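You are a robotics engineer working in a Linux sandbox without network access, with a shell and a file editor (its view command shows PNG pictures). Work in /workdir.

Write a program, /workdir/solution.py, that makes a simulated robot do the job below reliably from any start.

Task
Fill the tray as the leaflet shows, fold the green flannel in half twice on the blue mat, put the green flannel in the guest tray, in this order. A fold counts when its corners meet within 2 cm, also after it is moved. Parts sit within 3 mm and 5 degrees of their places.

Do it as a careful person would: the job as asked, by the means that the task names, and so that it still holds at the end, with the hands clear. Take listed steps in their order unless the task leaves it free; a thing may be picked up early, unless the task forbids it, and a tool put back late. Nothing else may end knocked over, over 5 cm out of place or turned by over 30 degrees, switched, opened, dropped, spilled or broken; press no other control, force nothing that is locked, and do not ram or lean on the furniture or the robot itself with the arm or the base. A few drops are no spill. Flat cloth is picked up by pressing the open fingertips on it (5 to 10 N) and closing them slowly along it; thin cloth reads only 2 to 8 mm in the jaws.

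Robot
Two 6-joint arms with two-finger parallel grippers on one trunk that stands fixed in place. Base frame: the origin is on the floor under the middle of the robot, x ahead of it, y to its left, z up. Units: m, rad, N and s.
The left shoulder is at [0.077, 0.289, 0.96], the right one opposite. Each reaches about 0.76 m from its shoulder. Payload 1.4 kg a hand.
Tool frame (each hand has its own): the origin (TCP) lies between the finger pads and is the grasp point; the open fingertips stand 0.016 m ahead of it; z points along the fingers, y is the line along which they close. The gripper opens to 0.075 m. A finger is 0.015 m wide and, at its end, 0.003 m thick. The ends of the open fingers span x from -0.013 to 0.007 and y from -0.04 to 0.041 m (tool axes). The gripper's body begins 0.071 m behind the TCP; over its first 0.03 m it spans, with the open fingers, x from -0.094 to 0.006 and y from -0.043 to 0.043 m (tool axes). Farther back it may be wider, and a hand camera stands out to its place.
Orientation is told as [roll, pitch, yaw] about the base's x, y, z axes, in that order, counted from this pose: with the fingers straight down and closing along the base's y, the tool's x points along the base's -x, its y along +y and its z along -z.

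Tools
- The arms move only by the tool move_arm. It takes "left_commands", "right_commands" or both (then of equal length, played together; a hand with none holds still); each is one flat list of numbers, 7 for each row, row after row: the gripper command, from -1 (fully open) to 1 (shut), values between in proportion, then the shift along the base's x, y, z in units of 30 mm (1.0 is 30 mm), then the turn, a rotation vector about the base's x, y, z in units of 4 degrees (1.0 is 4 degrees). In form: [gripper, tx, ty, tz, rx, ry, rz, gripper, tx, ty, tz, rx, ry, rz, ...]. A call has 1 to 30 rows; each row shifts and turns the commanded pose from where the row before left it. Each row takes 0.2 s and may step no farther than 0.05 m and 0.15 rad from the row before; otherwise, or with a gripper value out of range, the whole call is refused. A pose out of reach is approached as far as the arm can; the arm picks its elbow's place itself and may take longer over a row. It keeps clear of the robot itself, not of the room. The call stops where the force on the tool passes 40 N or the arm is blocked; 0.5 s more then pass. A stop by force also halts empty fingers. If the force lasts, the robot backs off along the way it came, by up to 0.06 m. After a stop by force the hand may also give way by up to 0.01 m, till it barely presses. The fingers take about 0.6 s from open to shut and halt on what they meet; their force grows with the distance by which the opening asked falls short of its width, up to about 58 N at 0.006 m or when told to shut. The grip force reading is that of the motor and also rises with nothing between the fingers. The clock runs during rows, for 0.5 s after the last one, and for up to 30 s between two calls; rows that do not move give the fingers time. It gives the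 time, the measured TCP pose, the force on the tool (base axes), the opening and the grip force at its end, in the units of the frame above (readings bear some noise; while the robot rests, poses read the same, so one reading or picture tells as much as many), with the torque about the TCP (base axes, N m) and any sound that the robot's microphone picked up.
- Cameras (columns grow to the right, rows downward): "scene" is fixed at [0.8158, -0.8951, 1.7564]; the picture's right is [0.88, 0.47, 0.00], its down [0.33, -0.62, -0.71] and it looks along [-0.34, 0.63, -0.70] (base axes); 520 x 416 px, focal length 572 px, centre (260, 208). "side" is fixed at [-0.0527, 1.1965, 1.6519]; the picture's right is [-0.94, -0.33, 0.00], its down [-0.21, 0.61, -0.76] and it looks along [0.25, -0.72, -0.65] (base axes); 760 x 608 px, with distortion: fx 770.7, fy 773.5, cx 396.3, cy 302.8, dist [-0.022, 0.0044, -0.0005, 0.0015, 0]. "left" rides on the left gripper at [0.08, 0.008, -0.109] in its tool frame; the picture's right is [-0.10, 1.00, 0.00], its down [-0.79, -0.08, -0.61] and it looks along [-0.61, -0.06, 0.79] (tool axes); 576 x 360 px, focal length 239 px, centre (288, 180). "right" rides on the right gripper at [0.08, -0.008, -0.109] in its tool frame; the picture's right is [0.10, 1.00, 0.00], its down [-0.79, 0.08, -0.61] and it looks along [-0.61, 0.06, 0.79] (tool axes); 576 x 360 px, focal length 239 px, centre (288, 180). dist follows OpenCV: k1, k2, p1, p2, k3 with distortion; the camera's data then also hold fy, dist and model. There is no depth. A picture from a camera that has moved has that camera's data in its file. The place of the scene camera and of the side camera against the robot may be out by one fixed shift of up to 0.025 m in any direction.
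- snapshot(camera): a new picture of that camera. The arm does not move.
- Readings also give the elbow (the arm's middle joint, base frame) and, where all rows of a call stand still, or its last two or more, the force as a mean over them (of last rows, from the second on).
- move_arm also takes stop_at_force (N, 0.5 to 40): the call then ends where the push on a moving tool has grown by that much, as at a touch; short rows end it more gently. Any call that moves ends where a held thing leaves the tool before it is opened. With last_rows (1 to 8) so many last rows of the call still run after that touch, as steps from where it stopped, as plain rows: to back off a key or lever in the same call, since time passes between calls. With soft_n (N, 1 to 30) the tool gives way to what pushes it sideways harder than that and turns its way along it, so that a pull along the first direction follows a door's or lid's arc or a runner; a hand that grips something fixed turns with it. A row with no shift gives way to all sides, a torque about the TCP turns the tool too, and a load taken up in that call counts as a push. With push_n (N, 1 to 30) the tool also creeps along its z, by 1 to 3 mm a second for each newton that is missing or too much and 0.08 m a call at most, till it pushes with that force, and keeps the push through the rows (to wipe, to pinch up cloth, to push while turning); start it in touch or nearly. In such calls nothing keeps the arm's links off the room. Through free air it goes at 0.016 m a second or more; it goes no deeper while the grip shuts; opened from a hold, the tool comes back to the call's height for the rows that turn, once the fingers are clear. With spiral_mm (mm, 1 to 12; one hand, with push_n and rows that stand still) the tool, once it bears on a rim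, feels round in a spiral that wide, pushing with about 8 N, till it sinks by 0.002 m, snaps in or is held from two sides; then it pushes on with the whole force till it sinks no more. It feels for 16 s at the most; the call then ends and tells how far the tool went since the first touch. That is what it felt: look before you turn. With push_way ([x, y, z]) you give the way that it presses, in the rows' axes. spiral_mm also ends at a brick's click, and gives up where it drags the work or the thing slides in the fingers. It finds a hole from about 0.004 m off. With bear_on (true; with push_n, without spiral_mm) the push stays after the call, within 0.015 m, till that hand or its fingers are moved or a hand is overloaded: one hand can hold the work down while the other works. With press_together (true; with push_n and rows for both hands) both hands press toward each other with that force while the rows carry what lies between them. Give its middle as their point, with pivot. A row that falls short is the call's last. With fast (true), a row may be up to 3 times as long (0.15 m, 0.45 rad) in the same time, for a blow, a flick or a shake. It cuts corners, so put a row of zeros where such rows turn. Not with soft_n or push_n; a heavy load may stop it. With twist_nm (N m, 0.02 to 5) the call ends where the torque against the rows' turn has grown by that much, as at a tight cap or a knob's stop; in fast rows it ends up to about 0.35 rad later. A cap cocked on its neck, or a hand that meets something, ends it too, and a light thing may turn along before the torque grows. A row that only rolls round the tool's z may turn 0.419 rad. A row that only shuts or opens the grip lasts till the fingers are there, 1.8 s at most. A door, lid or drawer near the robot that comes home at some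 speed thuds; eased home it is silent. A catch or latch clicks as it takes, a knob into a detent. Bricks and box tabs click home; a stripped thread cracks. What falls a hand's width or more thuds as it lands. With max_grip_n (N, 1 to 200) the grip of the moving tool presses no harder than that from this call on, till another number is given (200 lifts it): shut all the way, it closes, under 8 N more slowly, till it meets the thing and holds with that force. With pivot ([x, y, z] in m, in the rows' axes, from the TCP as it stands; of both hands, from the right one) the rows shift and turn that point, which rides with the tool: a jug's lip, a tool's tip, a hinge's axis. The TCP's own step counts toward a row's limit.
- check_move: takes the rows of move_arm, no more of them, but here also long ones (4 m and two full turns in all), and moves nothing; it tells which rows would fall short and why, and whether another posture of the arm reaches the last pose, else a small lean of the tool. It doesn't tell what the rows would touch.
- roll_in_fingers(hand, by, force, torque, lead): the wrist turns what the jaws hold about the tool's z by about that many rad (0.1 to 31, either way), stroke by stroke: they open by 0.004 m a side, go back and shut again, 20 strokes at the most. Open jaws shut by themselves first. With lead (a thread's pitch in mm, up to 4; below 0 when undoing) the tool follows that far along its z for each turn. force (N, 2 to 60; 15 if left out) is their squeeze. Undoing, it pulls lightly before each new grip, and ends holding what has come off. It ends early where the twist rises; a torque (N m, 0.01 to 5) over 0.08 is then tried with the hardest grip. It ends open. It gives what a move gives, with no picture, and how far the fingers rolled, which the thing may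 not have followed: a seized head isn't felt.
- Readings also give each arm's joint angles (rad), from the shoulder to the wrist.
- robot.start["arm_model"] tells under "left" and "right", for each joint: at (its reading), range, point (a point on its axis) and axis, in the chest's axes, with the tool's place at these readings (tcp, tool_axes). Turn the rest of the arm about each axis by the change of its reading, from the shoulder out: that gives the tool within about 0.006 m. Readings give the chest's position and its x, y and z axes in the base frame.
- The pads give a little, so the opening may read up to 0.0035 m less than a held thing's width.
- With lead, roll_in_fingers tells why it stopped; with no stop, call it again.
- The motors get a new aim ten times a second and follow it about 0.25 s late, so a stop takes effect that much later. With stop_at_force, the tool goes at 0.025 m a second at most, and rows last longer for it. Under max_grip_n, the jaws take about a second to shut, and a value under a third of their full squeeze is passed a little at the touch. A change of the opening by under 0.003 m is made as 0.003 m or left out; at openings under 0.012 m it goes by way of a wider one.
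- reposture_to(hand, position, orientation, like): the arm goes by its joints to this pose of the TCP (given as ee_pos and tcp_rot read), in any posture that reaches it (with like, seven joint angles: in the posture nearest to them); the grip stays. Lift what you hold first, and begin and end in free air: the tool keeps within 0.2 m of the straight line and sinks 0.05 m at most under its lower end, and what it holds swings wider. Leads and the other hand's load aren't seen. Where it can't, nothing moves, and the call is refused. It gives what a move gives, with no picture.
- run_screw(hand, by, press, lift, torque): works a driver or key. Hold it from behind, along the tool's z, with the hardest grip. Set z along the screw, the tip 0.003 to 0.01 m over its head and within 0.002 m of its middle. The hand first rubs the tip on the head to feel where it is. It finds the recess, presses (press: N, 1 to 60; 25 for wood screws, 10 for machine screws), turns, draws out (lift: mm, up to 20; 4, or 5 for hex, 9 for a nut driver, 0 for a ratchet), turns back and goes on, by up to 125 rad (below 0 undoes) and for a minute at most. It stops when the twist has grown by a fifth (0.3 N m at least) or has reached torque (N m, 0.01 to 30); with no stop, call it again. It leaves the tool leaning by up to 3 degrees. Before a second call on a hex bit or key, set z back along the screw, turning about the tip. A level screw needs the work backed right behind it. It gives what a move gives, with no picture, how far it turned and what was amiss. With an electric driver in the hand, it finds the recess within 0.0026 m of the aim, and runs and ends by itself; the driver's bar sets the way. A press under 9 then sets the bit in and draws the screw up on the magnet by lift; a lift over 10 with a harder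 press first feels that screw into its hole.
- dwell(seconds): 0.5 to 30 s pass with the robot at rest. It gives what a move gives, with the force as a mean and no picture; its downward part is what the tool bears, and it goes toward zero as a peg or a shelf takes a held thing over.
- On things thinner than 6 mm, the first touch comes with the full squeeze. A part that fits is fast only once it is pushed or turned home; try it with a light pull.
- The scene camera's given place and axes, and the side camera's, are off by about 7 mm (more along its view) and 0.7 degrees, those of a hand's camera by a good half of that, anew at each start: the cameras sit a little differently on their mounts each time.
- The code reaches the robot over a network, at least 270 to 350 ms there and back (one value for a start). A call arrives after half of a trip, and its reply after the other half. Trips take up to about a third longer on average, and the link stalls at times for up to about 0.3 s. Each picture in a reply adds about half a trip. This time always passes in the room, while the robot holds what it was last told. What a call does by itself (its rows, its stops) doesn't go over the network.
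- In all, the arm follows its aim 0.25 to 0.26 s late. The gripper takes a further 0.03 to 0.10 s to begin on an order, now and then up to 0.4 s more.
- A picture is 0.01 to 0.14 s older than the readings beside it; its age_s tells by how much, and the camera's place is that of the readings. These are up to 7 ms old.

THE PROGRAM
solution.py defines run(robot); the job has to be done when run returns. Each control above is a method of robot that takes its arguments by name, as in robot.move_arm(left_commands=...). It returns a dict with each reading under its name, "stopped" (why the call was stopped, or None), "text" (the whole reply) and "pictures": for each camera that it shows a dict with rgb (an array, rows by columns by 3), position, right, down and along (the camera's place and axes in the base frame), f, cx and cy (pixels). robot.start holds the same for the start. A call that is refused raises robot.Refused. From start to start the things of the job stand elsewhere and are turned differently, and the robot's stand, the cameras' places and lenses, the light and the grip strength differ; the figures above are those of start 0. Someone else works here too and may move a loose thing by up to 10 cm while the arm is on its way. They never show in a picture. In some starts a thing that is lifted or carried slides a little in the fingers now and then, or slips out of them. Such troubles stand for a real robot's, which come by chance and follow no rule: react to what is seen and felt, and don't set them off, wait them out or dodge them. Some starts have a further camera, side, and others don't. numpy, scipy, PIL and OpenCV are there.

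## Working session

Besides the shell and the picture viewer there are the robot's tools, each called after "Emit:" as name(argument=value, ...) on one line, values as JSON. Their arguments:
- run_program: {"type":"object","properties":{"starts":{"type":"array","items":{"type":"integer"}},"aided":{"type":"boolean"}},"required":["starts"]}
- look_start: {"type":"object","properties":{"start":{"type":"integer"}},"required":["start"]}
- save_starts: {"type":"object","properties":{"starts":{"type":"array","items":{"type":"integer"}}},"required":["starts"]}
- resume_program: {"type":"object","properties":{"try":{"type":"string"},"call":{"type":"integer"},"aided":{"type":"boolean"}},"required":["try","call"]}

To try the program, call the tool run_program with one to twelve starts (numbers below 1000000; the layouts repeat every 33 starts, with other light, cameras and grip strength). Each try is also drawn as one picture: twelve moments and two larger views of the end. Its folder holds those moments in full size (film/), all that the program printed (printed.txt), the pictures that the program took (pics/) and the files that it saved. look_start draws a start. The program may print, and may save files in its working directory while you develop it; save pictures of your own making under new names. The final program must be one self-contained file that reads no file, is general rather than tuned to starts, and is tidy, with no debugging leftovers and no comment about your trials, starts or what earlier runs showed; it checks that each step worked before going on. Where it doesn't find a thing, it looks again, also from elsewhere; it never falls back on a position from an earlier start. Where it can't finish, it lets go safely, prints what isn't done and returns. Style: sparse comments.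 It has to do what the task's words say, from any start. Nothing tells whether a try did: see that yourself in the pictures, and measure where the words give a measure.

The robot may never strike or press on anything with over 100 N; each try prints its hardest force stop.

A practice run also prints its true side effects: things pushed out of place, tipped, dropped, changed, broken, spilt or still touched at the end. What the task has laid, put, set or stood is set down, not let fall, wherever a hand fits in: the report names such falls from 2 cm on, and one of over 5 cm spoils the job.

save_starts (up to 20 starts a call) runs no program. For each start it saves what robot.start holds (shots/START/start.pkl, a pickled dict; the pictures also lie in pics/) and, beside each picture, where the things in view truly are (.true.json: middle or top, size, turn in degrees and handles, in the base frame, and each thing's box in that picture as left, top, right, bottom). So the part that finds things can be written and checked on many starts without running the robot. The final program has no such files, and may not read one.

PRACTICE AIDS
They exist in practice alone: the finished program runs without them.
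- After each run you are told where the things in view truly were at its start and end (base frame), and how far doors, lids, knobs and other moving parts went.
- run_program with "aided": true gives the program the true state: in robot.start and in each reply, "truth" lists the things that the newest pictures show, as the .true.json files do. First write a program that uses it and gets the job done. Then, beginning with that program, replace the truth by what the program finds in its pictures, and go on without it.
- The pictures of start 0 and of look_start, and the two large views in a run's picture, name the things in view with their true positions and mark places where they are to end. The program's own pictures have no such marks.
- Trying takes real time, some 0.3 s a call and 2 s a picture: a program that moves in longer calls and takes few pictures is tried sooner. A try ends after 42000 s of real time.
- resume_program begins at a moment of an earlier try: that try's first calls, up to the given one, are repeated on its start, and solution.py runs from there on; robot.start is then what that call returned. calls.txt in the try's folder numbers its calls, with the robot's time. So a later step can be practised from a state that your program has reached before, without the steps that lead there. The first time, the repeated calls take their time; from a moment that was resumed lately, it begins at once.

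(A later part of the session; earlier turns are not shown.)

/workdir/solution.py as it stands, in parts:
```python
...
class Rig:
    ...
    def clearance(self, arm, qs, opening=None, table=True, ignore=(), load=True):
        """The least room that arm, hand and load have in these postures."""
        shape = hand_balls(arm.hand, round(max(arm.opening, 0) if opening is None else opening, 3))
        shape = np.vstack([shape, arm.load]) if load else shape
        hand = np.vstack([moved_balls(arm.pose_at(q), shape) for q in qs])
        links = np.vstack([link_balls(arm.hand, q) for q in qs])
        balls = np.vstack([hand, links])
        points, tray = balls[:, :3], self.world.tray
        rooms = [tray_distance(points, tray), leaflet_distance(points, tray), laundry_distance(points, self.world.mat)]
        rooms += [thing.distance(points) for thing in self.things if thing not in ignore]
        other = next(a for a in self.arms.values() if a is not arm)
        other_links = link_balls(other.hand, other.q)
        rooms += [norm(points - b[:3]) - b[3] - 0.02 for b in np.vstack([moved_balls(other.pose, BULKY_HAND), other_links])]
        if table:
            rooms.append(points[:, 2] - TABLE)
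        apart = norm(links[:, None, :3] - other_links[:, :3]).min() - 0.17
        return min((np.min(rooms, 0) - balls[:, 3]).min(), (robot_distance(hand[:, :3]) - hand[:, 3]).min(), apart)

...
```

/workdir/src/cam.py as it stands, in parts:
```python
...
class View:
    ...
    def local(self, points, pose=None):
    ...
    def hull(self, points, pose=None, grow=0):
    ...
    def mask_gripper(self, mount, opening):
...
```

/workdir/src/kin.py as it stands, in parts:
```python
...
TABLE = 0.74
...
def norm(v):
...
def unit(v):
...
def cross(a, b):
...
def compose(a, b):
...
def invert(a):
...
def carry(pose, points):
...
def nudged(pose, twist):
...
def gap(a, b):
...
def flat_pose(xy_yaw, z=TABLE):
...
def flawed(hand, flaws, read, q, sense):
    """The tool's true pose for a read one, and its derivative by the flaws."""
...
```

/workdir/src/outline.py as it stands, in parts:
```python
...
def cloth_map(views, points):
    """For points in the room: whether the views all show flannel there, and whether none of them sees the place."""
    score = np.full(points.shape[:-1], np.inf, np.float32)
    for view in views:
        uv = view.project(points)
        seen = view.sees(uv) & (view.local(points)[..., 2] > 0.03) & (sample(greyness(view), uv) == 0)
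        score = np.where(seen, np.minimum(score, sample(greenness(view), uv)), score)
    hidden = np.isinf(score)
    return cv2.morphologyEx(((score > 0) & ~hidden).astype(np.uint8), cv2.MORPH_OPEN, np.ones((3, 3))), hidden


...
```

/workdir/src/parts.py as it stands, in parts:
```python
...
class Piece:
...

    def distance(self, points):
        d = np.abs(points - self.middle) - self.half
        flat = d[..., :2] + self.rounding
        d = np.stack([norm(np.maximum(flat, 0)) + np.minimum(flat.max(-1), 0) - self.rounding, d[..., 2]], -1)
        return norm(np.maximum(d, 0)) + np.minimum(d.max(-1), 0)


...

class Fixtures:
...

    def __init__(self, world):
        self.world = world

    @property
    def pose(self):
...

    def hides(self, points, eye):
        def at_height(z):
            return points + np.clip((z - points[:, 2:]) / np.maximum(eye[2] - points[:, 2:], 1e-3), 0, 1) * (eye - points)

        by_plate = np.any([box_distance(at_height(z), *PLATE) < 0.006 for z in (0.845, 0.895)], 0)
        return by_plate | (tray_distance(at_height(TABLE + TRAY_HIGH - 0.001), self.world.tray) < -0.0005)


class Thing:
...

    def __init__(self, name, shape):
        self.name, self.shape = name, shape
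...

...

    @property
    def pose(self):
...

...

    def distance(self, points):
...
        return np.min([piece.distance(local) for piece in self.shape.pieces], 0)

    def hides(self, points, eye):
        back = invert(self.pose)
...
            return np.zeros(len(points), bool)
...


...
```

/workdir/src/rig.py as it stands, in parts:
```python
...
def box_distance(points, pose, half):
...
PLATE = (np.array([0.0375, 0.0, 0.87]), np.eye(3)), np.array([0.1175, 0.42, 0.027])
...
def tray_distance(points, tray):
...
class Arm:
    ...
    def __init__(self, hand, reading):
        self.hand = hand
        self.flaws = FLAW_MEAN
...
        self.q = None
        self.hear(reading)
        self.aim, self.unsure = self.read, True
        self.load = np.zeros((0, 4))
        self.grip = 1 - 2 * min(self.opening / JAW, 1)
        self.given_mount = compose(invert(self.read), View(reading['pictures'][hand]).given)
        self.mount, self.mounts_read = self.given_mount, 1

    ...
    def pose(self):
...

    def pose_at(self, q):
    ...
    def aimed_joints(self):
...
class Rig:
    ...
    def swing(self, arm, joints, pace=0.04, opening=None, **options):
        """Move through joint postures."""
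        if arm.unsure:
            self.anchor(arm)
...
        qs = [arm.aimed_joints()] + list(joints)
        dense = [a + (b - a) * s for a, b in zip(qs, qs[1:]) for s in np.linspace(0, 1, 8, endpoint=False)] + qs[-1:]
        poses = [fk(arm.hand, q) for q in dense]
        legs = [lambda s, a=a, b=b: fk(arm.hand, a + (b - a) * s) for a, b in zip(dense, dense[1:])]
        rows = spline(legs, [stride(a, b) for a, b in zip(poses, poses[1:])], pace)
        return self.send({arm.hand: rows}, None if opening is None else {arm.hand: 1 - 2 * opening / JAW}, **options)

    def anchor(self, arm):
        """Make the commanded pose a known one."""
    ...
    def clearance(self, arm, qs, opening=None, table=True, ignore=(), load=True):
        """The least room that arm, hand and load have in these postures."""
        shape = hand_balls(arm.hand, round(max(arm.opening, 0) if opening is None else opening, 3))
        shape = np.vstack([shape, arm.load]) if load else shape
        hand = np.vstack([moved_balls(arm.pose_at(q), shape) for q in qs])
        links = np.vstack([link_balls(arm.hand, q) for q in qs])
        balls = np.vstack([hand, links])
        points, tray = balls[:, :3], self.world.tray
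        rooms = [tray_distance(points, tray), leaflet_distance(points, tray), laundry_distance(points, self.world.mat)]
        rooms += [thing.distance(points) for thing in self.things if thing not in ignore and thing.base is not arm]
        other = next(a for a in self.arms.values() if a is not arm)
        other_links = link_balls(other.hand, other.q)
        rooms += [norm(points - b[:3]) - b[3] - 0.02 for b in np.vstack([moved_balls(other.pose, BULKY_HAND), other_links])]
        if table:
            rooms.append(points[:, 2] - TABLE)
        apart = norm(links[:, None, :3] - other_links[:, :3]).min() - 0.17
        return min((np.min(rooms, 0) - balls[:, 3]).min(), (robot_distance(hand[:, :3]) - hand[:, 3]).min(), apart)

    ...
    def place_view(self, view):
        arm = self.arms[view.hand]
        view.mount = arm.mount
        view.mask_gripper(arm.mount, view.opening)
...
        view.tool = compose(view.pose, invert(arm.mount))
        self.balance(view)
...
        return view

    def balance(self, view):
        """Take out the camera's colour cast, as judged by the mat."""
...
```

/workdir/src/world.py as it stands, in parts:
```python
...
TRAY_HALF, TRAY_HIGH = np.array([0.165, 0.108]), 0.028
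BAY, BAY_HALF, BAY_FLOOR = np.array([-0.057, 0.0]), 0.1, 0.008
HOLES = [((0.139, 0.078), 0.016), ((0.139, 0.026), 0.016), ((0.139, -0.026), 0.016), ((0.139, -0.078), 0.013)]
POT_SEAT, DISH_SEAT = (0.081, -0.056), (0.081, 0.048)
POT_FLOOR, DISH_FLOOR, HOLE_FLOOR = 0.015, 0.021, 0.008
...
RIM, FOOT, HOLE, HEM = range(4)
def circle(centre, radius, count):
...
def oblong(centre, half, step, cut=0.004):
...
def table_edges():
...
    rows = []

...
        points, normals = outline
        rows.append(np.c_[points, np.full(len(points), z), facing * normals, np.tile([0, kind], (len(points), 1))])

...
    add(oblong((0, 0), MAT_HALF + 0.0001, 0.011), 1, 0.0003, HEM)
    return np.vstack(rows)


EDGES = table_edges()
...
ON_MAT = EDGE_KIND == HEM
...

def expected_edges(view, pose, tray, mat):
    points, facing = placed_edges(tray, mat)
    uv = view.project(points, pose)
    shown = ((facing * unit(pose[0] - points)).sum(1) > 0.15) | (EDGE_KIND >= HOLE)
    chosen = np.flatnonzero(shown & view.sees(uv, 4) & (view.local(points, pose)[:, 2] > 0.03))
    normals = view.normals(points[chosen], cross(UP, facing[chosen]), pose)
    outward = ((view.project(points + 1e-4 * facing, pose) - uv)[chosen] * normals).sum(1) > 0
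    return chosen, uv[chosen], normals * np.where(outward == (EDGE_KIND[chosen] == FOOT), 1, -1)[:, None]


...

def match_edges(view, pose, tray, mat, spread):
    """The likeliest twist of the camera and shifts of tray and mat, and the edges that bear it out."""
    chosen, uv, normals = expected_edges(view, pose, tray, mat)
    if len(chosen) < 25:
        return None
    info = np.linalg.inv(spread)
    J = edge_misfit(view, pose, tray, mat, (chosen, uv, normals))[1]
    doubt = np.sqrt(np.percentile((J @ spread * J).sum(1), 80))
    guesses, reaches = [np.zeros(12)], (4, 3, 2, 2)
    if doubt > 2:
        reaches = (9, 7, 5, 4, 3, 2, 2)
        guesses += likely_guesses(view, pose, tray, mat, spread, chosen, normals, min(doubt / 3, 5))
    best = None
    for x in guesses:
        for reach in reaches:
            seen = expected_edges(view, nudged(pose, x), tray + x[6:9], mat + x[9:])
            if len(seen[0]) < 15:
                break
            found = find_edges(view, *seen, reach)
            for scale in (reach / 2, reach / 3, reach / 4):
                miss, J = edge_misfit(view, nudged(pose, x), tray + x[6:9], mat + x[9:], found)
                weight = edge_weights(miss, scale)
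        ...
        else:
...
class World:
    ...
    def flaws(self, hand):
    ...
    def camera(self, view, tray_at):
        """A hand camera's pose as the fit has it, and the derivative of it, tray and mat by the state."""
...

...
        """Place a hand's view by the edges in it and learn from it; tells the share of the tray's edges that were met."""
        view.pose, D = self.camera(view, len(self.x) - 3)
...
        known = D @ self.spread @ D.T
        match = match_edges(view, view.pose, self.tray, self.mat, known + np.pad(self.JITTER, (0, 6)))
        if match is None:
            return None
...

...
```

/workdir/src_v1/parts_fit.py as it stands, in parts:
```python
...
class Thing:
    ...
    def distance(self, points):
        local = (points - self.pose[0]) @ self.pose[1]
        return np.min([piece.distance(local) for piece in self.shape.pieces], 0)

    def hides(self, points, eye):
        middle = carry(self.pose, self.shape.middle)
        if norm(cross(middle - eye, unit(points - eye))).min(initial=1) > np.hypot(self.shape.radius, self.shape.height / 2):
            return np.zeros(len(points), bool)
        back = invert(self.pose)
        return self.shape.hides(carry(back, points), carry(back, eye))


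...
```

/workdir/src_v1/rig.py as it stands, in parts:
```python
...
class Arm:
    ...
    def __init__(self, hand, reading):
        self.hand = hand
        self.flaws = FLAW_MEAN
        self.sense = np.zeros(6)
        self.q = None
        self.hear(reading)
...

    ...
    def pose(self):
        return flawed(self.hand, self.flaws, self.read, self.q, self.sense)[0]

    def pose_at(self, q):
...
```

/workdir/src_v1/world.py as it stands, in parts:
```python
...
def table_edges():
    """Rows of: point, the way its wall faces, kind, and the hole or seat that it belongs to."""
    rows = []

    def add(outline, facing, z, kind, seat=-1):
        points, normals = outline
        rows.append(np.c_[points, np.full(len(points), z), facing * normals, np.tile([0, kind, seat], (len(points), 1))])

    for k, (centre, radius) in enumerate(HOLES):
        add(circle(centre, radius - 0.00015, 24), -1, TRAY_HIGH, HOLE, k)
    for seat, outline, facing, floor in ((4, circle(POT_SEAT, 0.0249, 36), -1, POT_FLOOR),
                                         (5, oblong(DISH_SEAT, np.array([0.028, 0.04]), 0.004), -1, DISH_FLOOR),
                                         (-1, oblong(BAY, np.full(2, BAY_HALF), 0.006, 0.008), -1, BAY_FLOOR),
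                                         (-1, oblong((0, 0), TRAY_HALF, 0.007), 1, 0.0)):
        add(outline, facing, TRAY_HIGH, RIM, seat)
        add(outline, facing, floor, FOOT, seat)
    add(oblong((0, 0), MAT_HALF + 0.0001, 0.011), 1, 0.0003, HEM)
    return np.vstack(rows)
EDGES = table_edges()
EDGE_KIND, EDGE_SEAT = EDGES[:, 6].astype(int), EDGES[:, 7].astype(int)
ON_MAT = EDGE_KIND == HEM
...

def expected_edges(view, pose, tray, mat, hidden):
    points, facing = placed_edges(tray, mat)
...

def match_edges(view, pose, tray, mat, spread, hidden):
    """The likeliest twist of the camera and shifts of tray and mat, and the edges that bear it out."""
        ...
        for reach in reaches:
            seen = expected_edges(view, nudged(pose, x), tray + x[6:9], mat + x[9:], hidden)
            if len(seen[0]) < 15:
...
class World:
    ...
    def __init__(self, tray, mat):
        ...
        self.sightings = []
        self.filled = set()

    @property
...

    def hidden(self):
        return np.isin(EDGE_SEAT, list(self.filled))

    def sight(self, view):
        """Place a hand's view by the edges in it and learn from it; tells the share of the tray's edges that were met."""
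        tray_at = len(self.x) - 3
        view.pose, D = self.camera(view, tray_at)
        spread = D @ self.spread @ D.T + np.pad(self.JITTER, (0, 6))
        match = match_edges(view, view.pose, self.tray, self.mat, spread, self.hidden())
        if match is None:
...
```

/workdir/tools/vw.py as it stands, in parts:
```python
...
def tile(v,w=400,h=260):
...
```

```bash
cd /workdir
python3 - <<'EOF'
import re
p='/workdir/src/parts.py'; s=open(p).read()
old=s[s.index('class Fixtures:'):s.index('    def distance(self, points):\n        local = (points - self.pose[0])')]
new='''class Fixtures:
    """The tray, as what parts rest on, and it and the robot's base plate as they block the view."""

    def __init__(self, world):
        self.world = world

    @property
    def pose(self):
        return flat_pose(self.world.tray)

    def hides(self, points, eye):
        def at_height(z):
            return points + np.clip((z - points[:, 2:]) / np.maximum(eye[2] - points[:, 2:], 1e-3), 0, 1) * (eye - points)

        by_plate = np.any([box_distance(at_height(z), *PLATE) < 0.006 for z in (0.845, 0.895)], 0)
        return by_plate | (tray_distance(at_height(TABLE + TRAY_HIGH - 0.001), self.world.tray) < -0.0005)


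class Thing:
    """A shape somewhere: in the room, or riding on the tray or in a hand."""

    def __init__(self, name, shape):
        self.name, self.shape = name, shape
        self.base = self.local = None

    def put(self, pose, base=None):
        self.base, self.local = base, compose(invert(base.pose), pose) if base else pose

    @property
    def pose(self):
        return compose(self.base.pose, self.local) if self.base else self.local

    def solids(self):
        return [carry(self.pose, piece.points[::2]) for piece in self.shape.pieces]

'''
s=s.replace(old,new)
s=s.replace('''        local = (points - self.pose[0]) @ self.pose[1]
        return np.min''','''        local = carry(invert(self.pose), points)
        return np.min''')
s=s.replace('''        middle = carry(self.pose, self.shape.middle)
        if norm(cross(middle - eye, unit(points - eye))).min(initial=1) > np.hypot(self.shape.radius, self.shape.height / 2):
            return np.zeros(len(points), bool)
        back = invert(self.pose)
        return self.shape.hides(carry(back, points), carry(back, eye))''','''        back = invert(self.pose)
        points, eye = carry(back, points), carry(back, eye)
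        if norm(cross(self.shape.middle - eye, unit(points - eye))).min(initial=1) > np.hypot(self.shape.radius, self.shape.height / 2):
            return np.zeros(len(points), bool)
        return self.shape.hides(points, eye)''')
open(p,'w').write(s)

p='/workdir/src/world.py'; s=open(p).read()
s=s.replace("        self.filled = set()\n","")
s=s.replace('''    def hidden(self):
        return np.isin(EDGE_SEAT, list(self.filled))

''','')
s=s.replace(", self.hidden())",")").replace(", spread, hidden):",", spread):").replace("tray, mat, hidden)","tray, mat)").replace("mat + x[9:], hidden)","mat + x[9:])").replace(" & ~hidden)",")")
s=s.replace('''    def sight(self, view):
        """Place a hand's view by the edges in it and learn from it; tells the share of the tray's edges that were met."""
        view.pose, D = self.camera(view, len(self.x) - 3)
''','''    def sight(self, view, solids):
        """Place a hand's view by the edges in it and learn from it; tells the share of the tray's edges that were met."""
        view.pose, D = self.camera(view, len(self.x) - 3)
        for points in solids:
            if view.local(points)[:, 2].min() > 0.01:
                view.free[view.hull(points, grow=3)] = 0
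''')
s=s.replace('''    """Rows of: point, the way its wall faces, kind, and the hole or seat that it belongs to."""''','''    """Rows of: point, the way its wall faces, kind."""''')
s=s.replace("def add(outline, facing, z, kind, seat=-1):","def add(outline, facing, z, kind):").replace("np.tile([0, kind, seat], (len(points), 1))","np.tile([0, kind], (len(points), 1))")
s=s.replace('''    for k, (centre, radius) in enumerate(HOLES):
        add(circle(centre, radius - 0.00015, 24), -1, TRAY_HIGH, HOLE, k)
    for seat, outline, facing, floor in ((4, circle(POT_SEAT, 0.0249, 36), -1, POT_FLOOR),
                                         (5, oblong(DISH_SEAT, np.array([0.028, 0.04]), 0.004), -1, DISH_FLOOR),
                                         (-1, oblong(BAY, np.full(2, BAY_HALF), 0.006, 0.008), -1, BAY_FLOOR),
                                         (-1, oblong((0, 0), TRAY_HALF, 0.007), 1, 0.0)):
        add(outline, facing, TRAY_HIGH, RIM, seat)
        add(outline, facing, floor, FOOT, seat)
''','''    for centre, radius in HOLES:
        add(circle(centre, radius - 0.00015, 24), -1, TRAY_HIGH, HOLE)
    for outline, facing, floor in ((circle(POT_SEAT, 0.0249, 36), -1, POT_FLOOR),
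                                   (oblong(DISH_SEAT, np.array([0.028, 0.04]), 0.004), -1, DISH_FLOOR),
                                   (oblong(BAY, np.full(2, BAY_HALF), 0.006, 0.008), -1, BAY_FLOOR),
                                   (oblong((0, 0), TRAY_HALF, 0.007), 1, 0.0)):
        add(outline, facing, TRAY_HIGH, RIM)
        add(outline, facing, floor, FOOT)
''')
s=s.replace("EDGE_KIND, EDGE_SEAT = EDGES[:, 6].astype(int), EDGES[:, 7].astype(int)","EDGE_KIND = EDGES[:, 6].astype(int)")
open(p,'w').write(s)

p='/workdir/src/rig.py'; s=open(p).read()
s=s.replace('''        view.mask_gripper(arm.mount, view.opening)
        view.tray_met = self.world.sight(view)
        view.tool = compose(view.pose, invert(arm.mount))
        self.balance(view)
        for arm in self.arms.values():
            arm.flaws = self.world.flaws(arm.hand)
        return view
''','''        view.mask_gripper(arm.mount, view.opening)
        free = view.free.copy()
        view.tray_met = self.world.sight(view, [solid for thing in self.things for solid in thing.solids()])
        view.tool = compose(view.pose, invert(arm.mount))
        self.balance(view)
        view.free = free
        for each in self.arms.values():
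            each.flaws = self.world.flaws(each.hand)
        arm.drift = np.zeros(6)
        arm.drift = gap(view.tool, arm.pose)
        return view
''')
s=s.replace("        return flawed(self.hand, self.flaws, self.read, self.q, self.sense)[0]\n","        return nudged(flawed(self.hand, self.flaws, self.read, self.q, self.sense)[0], self.drift)\n")
s=s.replace("        self.sense = np.zeros(6)\n        self.q = None","        self.sense, self.drift = np.zeros(6), np.zeros(6)\n        self.q = None")
s=s.replace("for thing in self.things if thing not in ignore]","for thing in self.things if thing not in ignore and thing.base is not arm]")
s=s.replace('''        if arm.unsure:
            self.anchor(arm)
        qs = [arm.aimed_joints()]''','''        if arm.unsure:
            self.anchor(arm)
        arm.drift = np.zeros(6)
        qs = [arm.aimed_joints()]''')
open(p,'w').write(s)
EOF
grep -n "hidden\|EDGE_SEAT\|filled\|settle" src/kin.py src/cam.py src/world.py src/rig.py src/cloth.py src/outline.py src/setup.py | head -20; cat src/cloth.py
```

```text
src/rig.py:294:    def settle(self, arm, pose, within=0.0007, tries=6, weights=(1, 1, 1)):
src/cloth.py:135:        if rows is None and (not outline.found or outline.hidden.mean() > 0.15):
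src/outline.py:25:    hidden = np.isinf(score)
src/outline.py:26:    return cv2.morphologyEx(((score > 0) & ~hidden).astype(np.uint8), cv2.MORPH_OPEN, np.ones((3, 3))), hidden
src/outline.py:70:        self.seen = not outline.hidden[(k + np.arange(-15, 16)) % count].any()
src/outline.py:99:        self.hidden = self.lookup(ndimage.binary_dilation(self.unseen, iterations=2), self.points)


# ---------------------------------------------------------------- handling the flannel

ACROSS = np.pi / 2
AHEAD, LEFT = np.array([1.0, 0.0]), np.array([0.0, 1.0])
LEAST_LEAN = {'left': 0.0, 'right': 0.35}


class Flannel:
    def __init__(self, rig):
        self.rig = rig
        self.left, self.right = rig.arms['left'], rig.arms['right']
        self.mat_corner = rig.world.mat[:2] - MAT_HALF
        self.station = self.choose_station()
        self.picks = 0

    def choose_station(self):
        """Where the near right corner is to lie: well on the mat, yet within the right arm's reach."""
        for share in np.linspace(1, 0, 11):
            roomy = np.maximum(self.mat_corner + [0.06, 0.052], [0.295, 0.15])
            tight = np.maximum(self.mat_corner + [0.02, 0.012], [0.295, 0.1])
            spot = tight + share * (roomy - tight)
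            if self.pinch_pose(self.right, spot + 0.03, ACROSS, most=0.62):
                break
        return spot

    def floor(self, xy):
        """The height of what the flannel lies on."""
        local = (xy - self.rig.world.tray[:2]) @ rz(self.rig.world.tray[2])[:2, :2]
        if np.any(np.abs(local) > TRAY_HALF):
            return TABLE
        return TABLE + (BAY_FLOOR if np.all(np.abs(local - BAY) < BAY_HALF) else TRAY_HIGH)

    def pinch_pose(self, arm, xy, heading, top=0.005, most=0.77, roll=0.0, width=0.06):
        xy = xy - 0.007 * towards(heading) * (arm is self.right)
        pose = arm.leaning(tip_pose(at(xy, self.floor(xy) + top), rz(heading) @ rx(-roll) @ DOWN), heading, most, 0.06, LEAST_LEAN[arm.hand])
        if pose and arm.reaches(shifted(pose, 0.03 * UP), 0.02) and self.rig.clearance(arm, [arm.joints_for(pose)], width, table=False) > 0.003:
            return pose
        return None

    def pinch_along(self, arm, xy, way, top=0.005, stray=0.9):
        """A pose that closes as nearly along that way as the arm can, or None."""
        for off in sorted(np.linspace(-stray, stray, 13), key=abs):
            for heading in sorted(wrap(bearing(way) + off + np.array([ACROSS, -ACROSS])), key=lambda h: abs(wrap(h - 1.0))):
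                pose = self.pinch_pose(arm, xy, heading, top)
                if pose:
                    return pose
        return None

    def hold(self, arm, tip, heading, toward=None):
        for back in np.arange(0, 1, 0.05) * np.sign(heading - facing(arm.hand, tip)):
            pose = arm.leaning(tip_pose(tip, tool_rot(heading - back, 0)), toward, least=LEAST_LEAN[arm.hand])
            if pose:
                return pose
        raise Trouble(f'the {arm.hand} arm cannot hold the flannel there')

    def rolled(self, arm, tip, heading, roll):
        """A pose that leans across the pinched ridge."""
        pose = arm.leaning(tip_pose(tip, rz(heading) @ rx(-roll) @ DOWN), heading, least=LEAST_LEAN[arm.hand])
        if pose is None:
            raise Trouble(f'the {arm.hand} arm cannot hold the flannel there')
        return pose

    @staticmethod
    def holds(arm):
        return arm.grip > 0.99 and 0.0007 < arm.opening < 0.035

    def check_hold(self, *arms):
        if not all(map(self.holds, arms)):
            raise Trouble('the flannel is not in the fingers')

    def hover(self, arm, pose, width):
        if pose is None:
            raise Trouble(f'the {arm.hand} hand cannot pinch the flannel where it lies')
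        self.rig.travel(arm, arm.leaning(shifted(pose, 0.07 * UP)) or pose, opening=width)

    def pinch(self, poses, force=7.0, shift=np.zeros(3)):
        """From hovering, press the open fingertips on the cloth and close them slowly."""
        rig = self.rig
        rig.follow({arm.hand: [shifted(pose, 0.03 * UP), shifted(pose, 0.014 * UP)] for arm, pose in poses.items()}, 0.02)
        presses = {arm: 0.7 * at(pose[0] - arm.pose[0], 0) - (0.003 + force * arm.give(pose)) * UP for arm, pose in poses.items()}
        rig.follow({arm.hand: [shifted(pose, presses[arm])] for arm, pose in poses.items()}, 0.01, rest=1)
        if not self.jaws(poses, 0, 10, shift):
            self.jaws(poses, 0, 1)
        rig.follow({arm.hand: [shifted(pose, shift + 0.012 * UP)] for arm, pose in poses.items()}, 0.02)
        self.check_hold(*poses)

    def take(self, arm, pose, width, **options):
        self.hover(arm, pose, width)
        self.pinch({arm: pose}, **options)

    def jaws(self, arms, width, rows, shift=np.zeros(3)):
        return self.rig.send({arm.hand: [shifted(arm.aim, shift * (k + 1) / rows) for k in range(rows)] for arm in arms},
                             {arm.hand: np.linspace(arm.grip, 1 - 2 * width / JAW, rows + 1)[1:] for arm in arms})

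    def move(self, tips, headings=None, pace=0.03, toward=None, **options):
        """Take the fingertips through these points, leaning as little as they may; headings are those at the end."""
        chains = {arm: np.array([tip_of(arm.aimed())] + list(points)) for arm, points in tips.items()}
        counts = np.maximum(1, np.ceil(np.max([norm(np.diff(c, axis=0)) for c in chains.values()], 0) / 0.03)).astype(int)
        paths = {}
        for arm, points in chains.items():
            R = arm.aimed()[1]
            upright = turn(cross(R[:, 2], -UP) * np.arccos(min(-R[2, 2], 1)) / max(norm(R[:2, 2]), 1e-9)) @ R
            first = bearing(-upright[:, 0])
            steps = [a + (b - a) * (k + 1) / n for a, b, n in zip(points, points[1:], counts) for k in range(n)]
            turns = np.linspace(first, (headings or {}).get(arm, first), len(steps) + 1)[1:]
            off = turn_vec(R @ self.hold(arm, points[0], first, toward)[1].T)
            paths[arm.hand] = []
            for k, (tip, heading) in enumerate(zip(steps, turns)):
                pose = self.hold(arm, tip, heading, toward)
                eased = tip_pose(tip, turn(off * max(0, 1 - (k + 1) / 4)) @ pose[1])
                paths[arm.hand].append(eased if arm.reaches(eased, 0.01) else pose)
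        return self.rig.follow(paths, pace, **options)

    def carry(self, tips, *arguments, **options):
        arrived = self.move(tips, *arguments, **options)
        self.check_hold(*tips)
        if not arrived:
            raise Trouble('the hands were stopped with the flannel')

    def let_go(self, *arms, width=0.05):
        self.jaws(arms, width, 4)
        self.move({arm: [tip_of(arm.aimed()) + 0.07 * UP] for arm in arms}, pace=0.025)

    def survey(self, height=0.005, rows=None):
        """The flannel's outline, looked at from more places if part of it is out of sight."""
        def from_above(y):
            tip = [max(self.mat_corner[0] + 0.08, 0.3), y, TABLE + 0.26]
            self.rig.travel(self.left, self.hold(self.left, tip, ACROSS), opening=JAW)
            return self.rig.look(self.left)

        views = [from_above(y) for y in (self.mat_corner[1] + 0.06, self.station[1] + 0.21)] if rows is None else list(map(from_above, rows))
        outline = Outline(self.rig.world, views, height)
        if rows is None and (not outline.found or outline.hidden.mean() > 0.15):
            views += [from_above(self.mat_corner[1] + y) for y in (0.42, -0.13)]
            outline = Outline(self.rig.world, views, height)
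        if not outline.found:
            raise Trouble('the flannel is not to be seen')
        return outline

    def both(self, path, span, headings=None, origin=None, **options):
        """Carry both hands side by side; the path gives how far ahead of the station and how high."""
        x, y = self.station + [0, 0.02] if origin is None else origin
        self.carry({arm: [[x + ahead, y + aside, TABLE + z] for ahead, z in path]
                    for arm, aside in ((self.right, 0), (self.left, span))}, headings, **options)

    # ---- spreading

    def pick(self, outline, top_layer):
        """Pinch the flannel a hand's width from a corner or lobe: by its rim, or its top layer alone."""
        reach = norm(outline.points - outline.centre)
        lobes = np.flatnonzero(reach == ndimage.maximum_filter1d(reach, 61, mode='wrap'))
        lobes = [corner.index for corner in outline.corners() if corner.square] + list(lobes[np.argsort(-reach[lobes])])
        spots = [(k + way * 38) % len(reach) for k in lobes for way in (1, -1)]
        self.picks += 1
        for k in np.roll(spots, -(self.picks // 2 % 4)):
            spot = outline.points[k] - (0.04 if top_layer else 0.016) * outline.normals[k]
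            pose = self.pinch_along(self.left, spot, outline.normals[k], 0.011 if top_layer else 0.008, 0.5)
            if pose:
                return self.take(self.left, pose, 0.058)
        raise Trouble('the flannel lies out of reach')

    def hanging_length(self):
        """How far the flannel hangs below the left fingertips, as the right hand's camera sees it."""
        arm, tip = self.right, tip_of(self.left.pose)
        way = unit(tip[:2] - arm_base('right')[:2] + [0.25, 0])
        self.rig.travel(arm, tip_pose(at(tip[:2] - 0.27 * way, TABLE + 0.27), tool_rot(bearing(way), 0.95)), opening=JAW)
        view = self.rig.look(arm)
        self.rig.park(arm)
        side = left_of(unit(tip[:2] - view.pose[0][:2]))
        drops, offsets = np.arange(0, 0.5, 0.003), np.arange(-0.13, 0.13, 0.003)
        cloth = cloth_map([view], tip - drops[:, None, None] * UP + offsets[:, None] * at(side, 0))[0]
        rows = np.flatnonzero(main_patch(cloth).sum(1))
        if len(rows) < 20 or drops[rows[0]] > 0.2:
            raise Trouble('the flannel does not hang from the hand')
        return drops[rows[-1]] + 0.01

    def draw_out(self, start, way, length, drawn, heading=0.3):
        """Bring the hanging flannel down so that it trails behind the left hand."""
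        self.carry({self.left: [at(start - 0.045 * way, TABLE + length + 0.05)]}, {self.left: heading}, rest=2)
        path = [(0.06, 0.03), (drawn + 0.07, drawn)]
        self.carry({self.left: [at(start + along * way, TABLE + length - down) for along, down in path]}, pace=0.025)

    def take_tail(self, length):
        """Trail the lowest corner onto the mat by the station and pinch it there with the right hand."""
        way, arm = towards(0.75), self.right
        start = self.station + [0.0, -0.05]
        for landing, heading in enumerate((0.3, 1.5, -0.7, 0.3)):
            self.draw_out(start, way, length, 0.17, heading)
            for _ in range(3):
                outline = Outline(self.rig.world, [self.rig.inspect(arm, at(self.station - 0.03 * LEFT, TABLE), 0.24)], near=self.station)
                if not outline.found:
                    raise Trouble('the lowest corner is not to be seen')
                tip, inward, clean = outline.tail(-way)
                poses = [self.pinch_along(arm, tip + 0.022 * inward + more * way, inward, stray=0.75) for more in np.arange(0, 0.1, 0.015)]
                note('tail', self, tip - self.station, inward, clean, ''.join(str(int(bool(p))) for p in poses))
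                if not any(poses) or not (clean or landing > 1):
                    break
                if poses[0]:
                    return self.take(arm, poses[0], 0.058)
                more = 0.015 * (np.flatnonzero([bool(pose) for pose in poses])[:3].mean() + 0.5)
                self.carry({self.left: [tip_of(self.left.aimed()) + at(more * way, 0)]}, pace=0.02)
            self.rig.park(arm)
            self.carry({self.left: [at(start + 0.12 * way, TABLE + length + 0.04)]})
            start = np.maximum(start + 0.7 * np.clip(self.station - tip, -0.06, 0.06), [0.27, self.mat_corner[1] - 0.09])
        raise Trouble('the lowest corner did not come within reach')

    def trail(self, span, heading=ACROSS):
        """Let the cloth hang from both hands, then draw it onto the mat so that its lowest part stays behind."""
        self.both([(0.08, 0.35), (-0.03, 0.33)], span, {self.left: ACROSS, self.right: heading}, rest=2)
        self.both([(-0.025, 0.3), (0.04, 0.263), (0.19, 0.115)], span, pace=0.025)

    def put_down(self, span):
        for ahead in np.arange(0.2, 0.1, -0.02):
            pose = self.hold(self.right, at(self.station + [ahead, 0.02], TABLE + 0.022), ACROSS)
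            if self.rig.clearance(self.right, [self.right.joints_for(pose)], 0.05, table=False) > 0.012:
                break
        self.both([(ahead, 0.022)], span, {self.right: ACROSS})
        self.let_go(self.left, self.right)
        self.rig.park(self.right)

    def take_apex(self):
        """Change the left hand's grip to the corner that has trailed behind."""
        left = self.left
        self.carry({left: [at(tip_of(left.aimed())[:2] + [0.05, -0.02], TABLE + 0.015)]})
        self.let_go(left)
        tip, inward, clean = self.survey(rows=[self.station[1] + 0.1]).tail(-AHEAD)
        note('apex', self, tip - self.station, inward, clean)
        self.take(left, self.pinch_along(left, tip + 0.022 * inward, inward), 0.058)

    def spread(self, outline, top_layer):
        """Get two neighbouring corners into the hands and lay the flannel out by them."""
        left = self.left
        self.pick(outline, top_layer)
        self.carry({left: [tip_of(left.aimed()) + 0.1 * UP, at(tip_of(left.aimed()), TABLE + 0.33),
                           at(self.station + [0.04, 0.06], TABLE + 0.47)]}, {left: 0.3}, rest=2)
        length = self.hanging_length()
        note('length', self, length, top_layer)
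        if length < 0.285:
            raise Trouble('no corner hangs clear')
        self.take_tail(length)
        note('tail taken', self)
        self.trail(max(length - 0.06, 0.245))
        self.take_apex()
        note('apex taken', self)
        self.trail(0.245, 0.4)
        self.put_down(0.245)

    def recover(self):
        """Lay down whatever is held, on the mat, and clear the hands."""
        left, right = self.left, self.right
        with contextlib.suppress(Trouble):
            if self.holds(left) and self.holds(right):
                span = np.clip(norm(tip_of(left.pose) - tip_of(right.pose)), 0.245, 0.34)
                self.trail(span)
                self.put_down(span)
            elif self.holds(right):
                self.free_hand(left)
                self.rig.park(left)
                self.carry({right: [at(self.station + [0.08, 0.1], TABLE + 0.33), at(self.station + [0.03, 0.03], TABLE + 0.025)]})
            elif self.holds(left):
                self.free_hand(right)
                self.rig.park(right)
                self.carry({left: [at(tip_of(left.aimed()), max(tip_of(left.aimed())[2], TABLE + 0.3))]})
                self.draw_out(self.station + [0.02, 0.02], towards(1.0), 0.29, 0.265)
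        for arm in (right, left):
            with contextlib.suppress(Trouble):
                self.free_hand(arm)
        self.rig.park(right)

    def free_hand(self, arm):
        if arm.grip > -0.3 or tip_of(arm.pose)[2] < TABLE + 0.06:
            self.let_go(arm)

    # ---- folding

    def take_near_corners(self, ends):
        """Pinch both near corners, closing across the near edge; gives the span between the hands."""
        along = unit(ends[1] - ends[0])
        ahead = -left_of(along)
        insets = {self.right: 0.018 * ahead + 0.013 * along, self.left: 0.018 * ahead - 0.013 * along}
        poses = {}
        for (arm, inset), end in zip(insets.items(), ends):
            poses[arm] = self.pinch_along(arm, end + inset, ahead, stray=0.36)
            self.hover(arm, poses[arm], 0.055)
        for (arm, inset), end in zip(insets.items(), ends):
            corner = Outline(self.rig.world, [self.rig.look(arm)], near=end).corner_near(end, inset, 0.015)
            poses[arm] = corner and self.pinch_along(arm, corner.tip + inset, ahead, stray=0.36) or poses[arm]
        self.pinch(poses)
        return SHEET - 0.031

    def laid_corners(self, spots, within):
        """Each hand's camera finds the corner that lies below its own."""
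        corners = [Outline(self.rig.world, [self.rig.look(arm)], near=spot).corner_near(spot, AHEAD + side * LEFT, within)
                   for arm, spot, side in zip((self.right, self.left), spots, (1, -1))]
        note('laid', self, [c and c.tip for c in corners])
        if None in corners or abs(norm(corners[0].tip - corners[1].tip) - SHEET) > 0.015:
            return None
        return np.array([c.tip for c in corners])

    def fold_once(self, ends):
        """Lift the near edge, lay the far half down first, and bring the held corners back onto the others."""
        span = self.take_near_corners(ends)
        note('near taken', self)
        origin = np.array([max(self.mat_corner[0] + 0.045, 0.29), self.station[1] + 0.025])
        headings = {self.left: ACROSS, self.right: ACROSS}
        self.both([(0.08, 0.12)], span, headings, origin)
        for _ in range(3):
            self.both([(0.08, 0.32), (-0.03, 0.32)], span, headings, origin, rest=4)
            self.both([(-0.03, 0.29), (0.03, 0.264), (0.18, 0.119), (0.1, 0.09)], span, headings, origin, pace=0.025)
            below = self.laid_corners(origin + [[-0.005, -0.015], [-0.005, span + 0.014]], 0.05)
            if below is not None and abs(below[0, 0] - below[1, 0]) < 0.025:
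                break
        else:
            raise Trouble('the lower half does not lie flat')
        along = unit(below[1] - below[0])
        ahead = -left_of(along)
        spots = below + TUNE['x'] * ahead + np.outer([0.013 + TUNE['yr'], -0.013 + TUNE['yl']], along)
        arms = self.right, self.left

        def glide(*path):
            self.rig.follow({arm.hand: [self.rolled(arm, at(spot + more * ahead, TABLE + z), bearing(along), 0.55) for more, z in path]
                             for arm, spot in zip(arms, spots)}, 0.015)

        glide((0.015, 0.045), (0, 0.02))
        self.check_hold(*arms)
        note('down', self, [tip_of(arm.pose) - at(spot, TABLE) for arm, spot in zip(arms, spots)])
        self.jaws(arms, 0.022, 4)
        glide((-0.035, 0.028), (-0.04, 0.046))
        self.move({arm: [at(tip_of(arm.aimed()), TABLE + 0.09)] for arm in arms})
        return below

    def fold_again(self, quad):
        """Turn the strip's left end over onto its right end."""
        left, rig = self.left, self.rig
        ahead = unit(quad[1] - quad[0] + quad[2] - quad[3])
        along = unit(quad[0] - quad[3])
        heading = bearing(left_of(along))
        spot = quad[3] + 0.07 * unit(quad[2] - quad[3]) + TUNE['in2'] * along
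        self.take(left, self.pinch_pose(left, spot, heading), TUNE['w2'], shift=at(TUNE['sh2'] * along, 0))
        note('end taken', self)

        def held(point, z, roll):
            return self.rolled(left, at(point, TABLE + z), heading, -roll)

        rig.line(left, *[held(spot + y * along, z, roll) for y, z, roll in ((TUNE['sh2'], 0.025, 0), (0.04, 0.065, 0.2), (0.08, 0.1, 0.5))], pace=0.02)
        self.check_hold(left)
        view = rig.inspect(self.right, at(quad[0] + 0.03 * ahead, TABLE), 0.25)
        rig.park(self.right)
        corner = self.follow_corner(view, quad[0], -along, ahead)
        note('still corner', self, corner, corner - quad[0])
        end = corner + 0.07 * left_of(along) - TUNE['y2'] * along
        path = ((-0.107, 0.115, 0.8), (-0.052, 0.095, 1.0), (-0.012, 0.06, 1.05), (0, 0.036, 1.05))
        rig.line(left, *[held(end + y * along, z, roll) for y, z, roll in path], pace=0.018)
        self.check_hold(left)
        note('down2', self, tip_of(left.pose) - at(end, TABLE))
        self.jaws([left], 0.035, 4)
        rig.line(left, held(end + 0.028 * along, 0.036, 0.95), held(end + 0.062 * along, 0.045, 0.85), pace=0.01)
        rig.line(left, held(end + 0.07 * along, 0.11, 0.4), pace=0.02)

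    def follow_corner(self, view, corner, along, ahead):
        """Where the two edges that met near this corner meet now."""
        outline = Outline(self.rig.world, [view], 0.008, near=corner)
        points = outline.points - corner if outline.found else np.zeros((0, 2))
        u, v = points @ along, points @ ahead
        ends, sides = u[(u < 0.04) & (v > 0.015) & (v < 0.06)], v[(v < 0.03) & (u > 0.03) & (u < 0.08)]
        if min(len(ends), len(sides)) < 10:
            raise Trouble('the strip has shifted')
        return corner + np.median(ends) * along + np.median(sides) * ahead

    def stow(self, quad):
        """Lift the folded flannel by its spine and lay it in the tray's bay."""
        left = self.left
        ahead = unit(quad[2] - quad[3])
        outward = left_of(ahead)
        spot = (quad[2] + quad[3]) / 2 - 0.025 * outward
        pose = self.pinch_pose(left, spot, bearing(ahead), 0.011, roll=0.2)
        self.take(left, pose, JAW, force=8.0, shift=at(-TUNE['sh3'] * outward, 0))
        note('spine taken', self)
        self.carry({left: [at(spot - along * outward, TABLE + z) for along, z in ((TUNE['sh3'], 0.045), (0.06, 0.12), (0.08, 0.18))]}, pace=0.02)
        tray = self.rig.world.tray
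        path = ((-0.085, 0.18), (-0.085, 0.14), (-0.04, 0.122), (0.02, 0.07), (0.05, 0.03))
        points = carry(flat_pose(tray), [(BAY[0], TUNE['flip'] * y, z) for y, z in path])
        self.carry({left: points[:1]}, {left: tray[2]}, pace=0.025, toward=tray[2] - ACROSS, rest=2)
        note('over bay', self)
        self.carry({left: points[1:]}, pace=0.015, toward=tray[2] - ACROSS)
        self.let_go(left, width=0.06)
```

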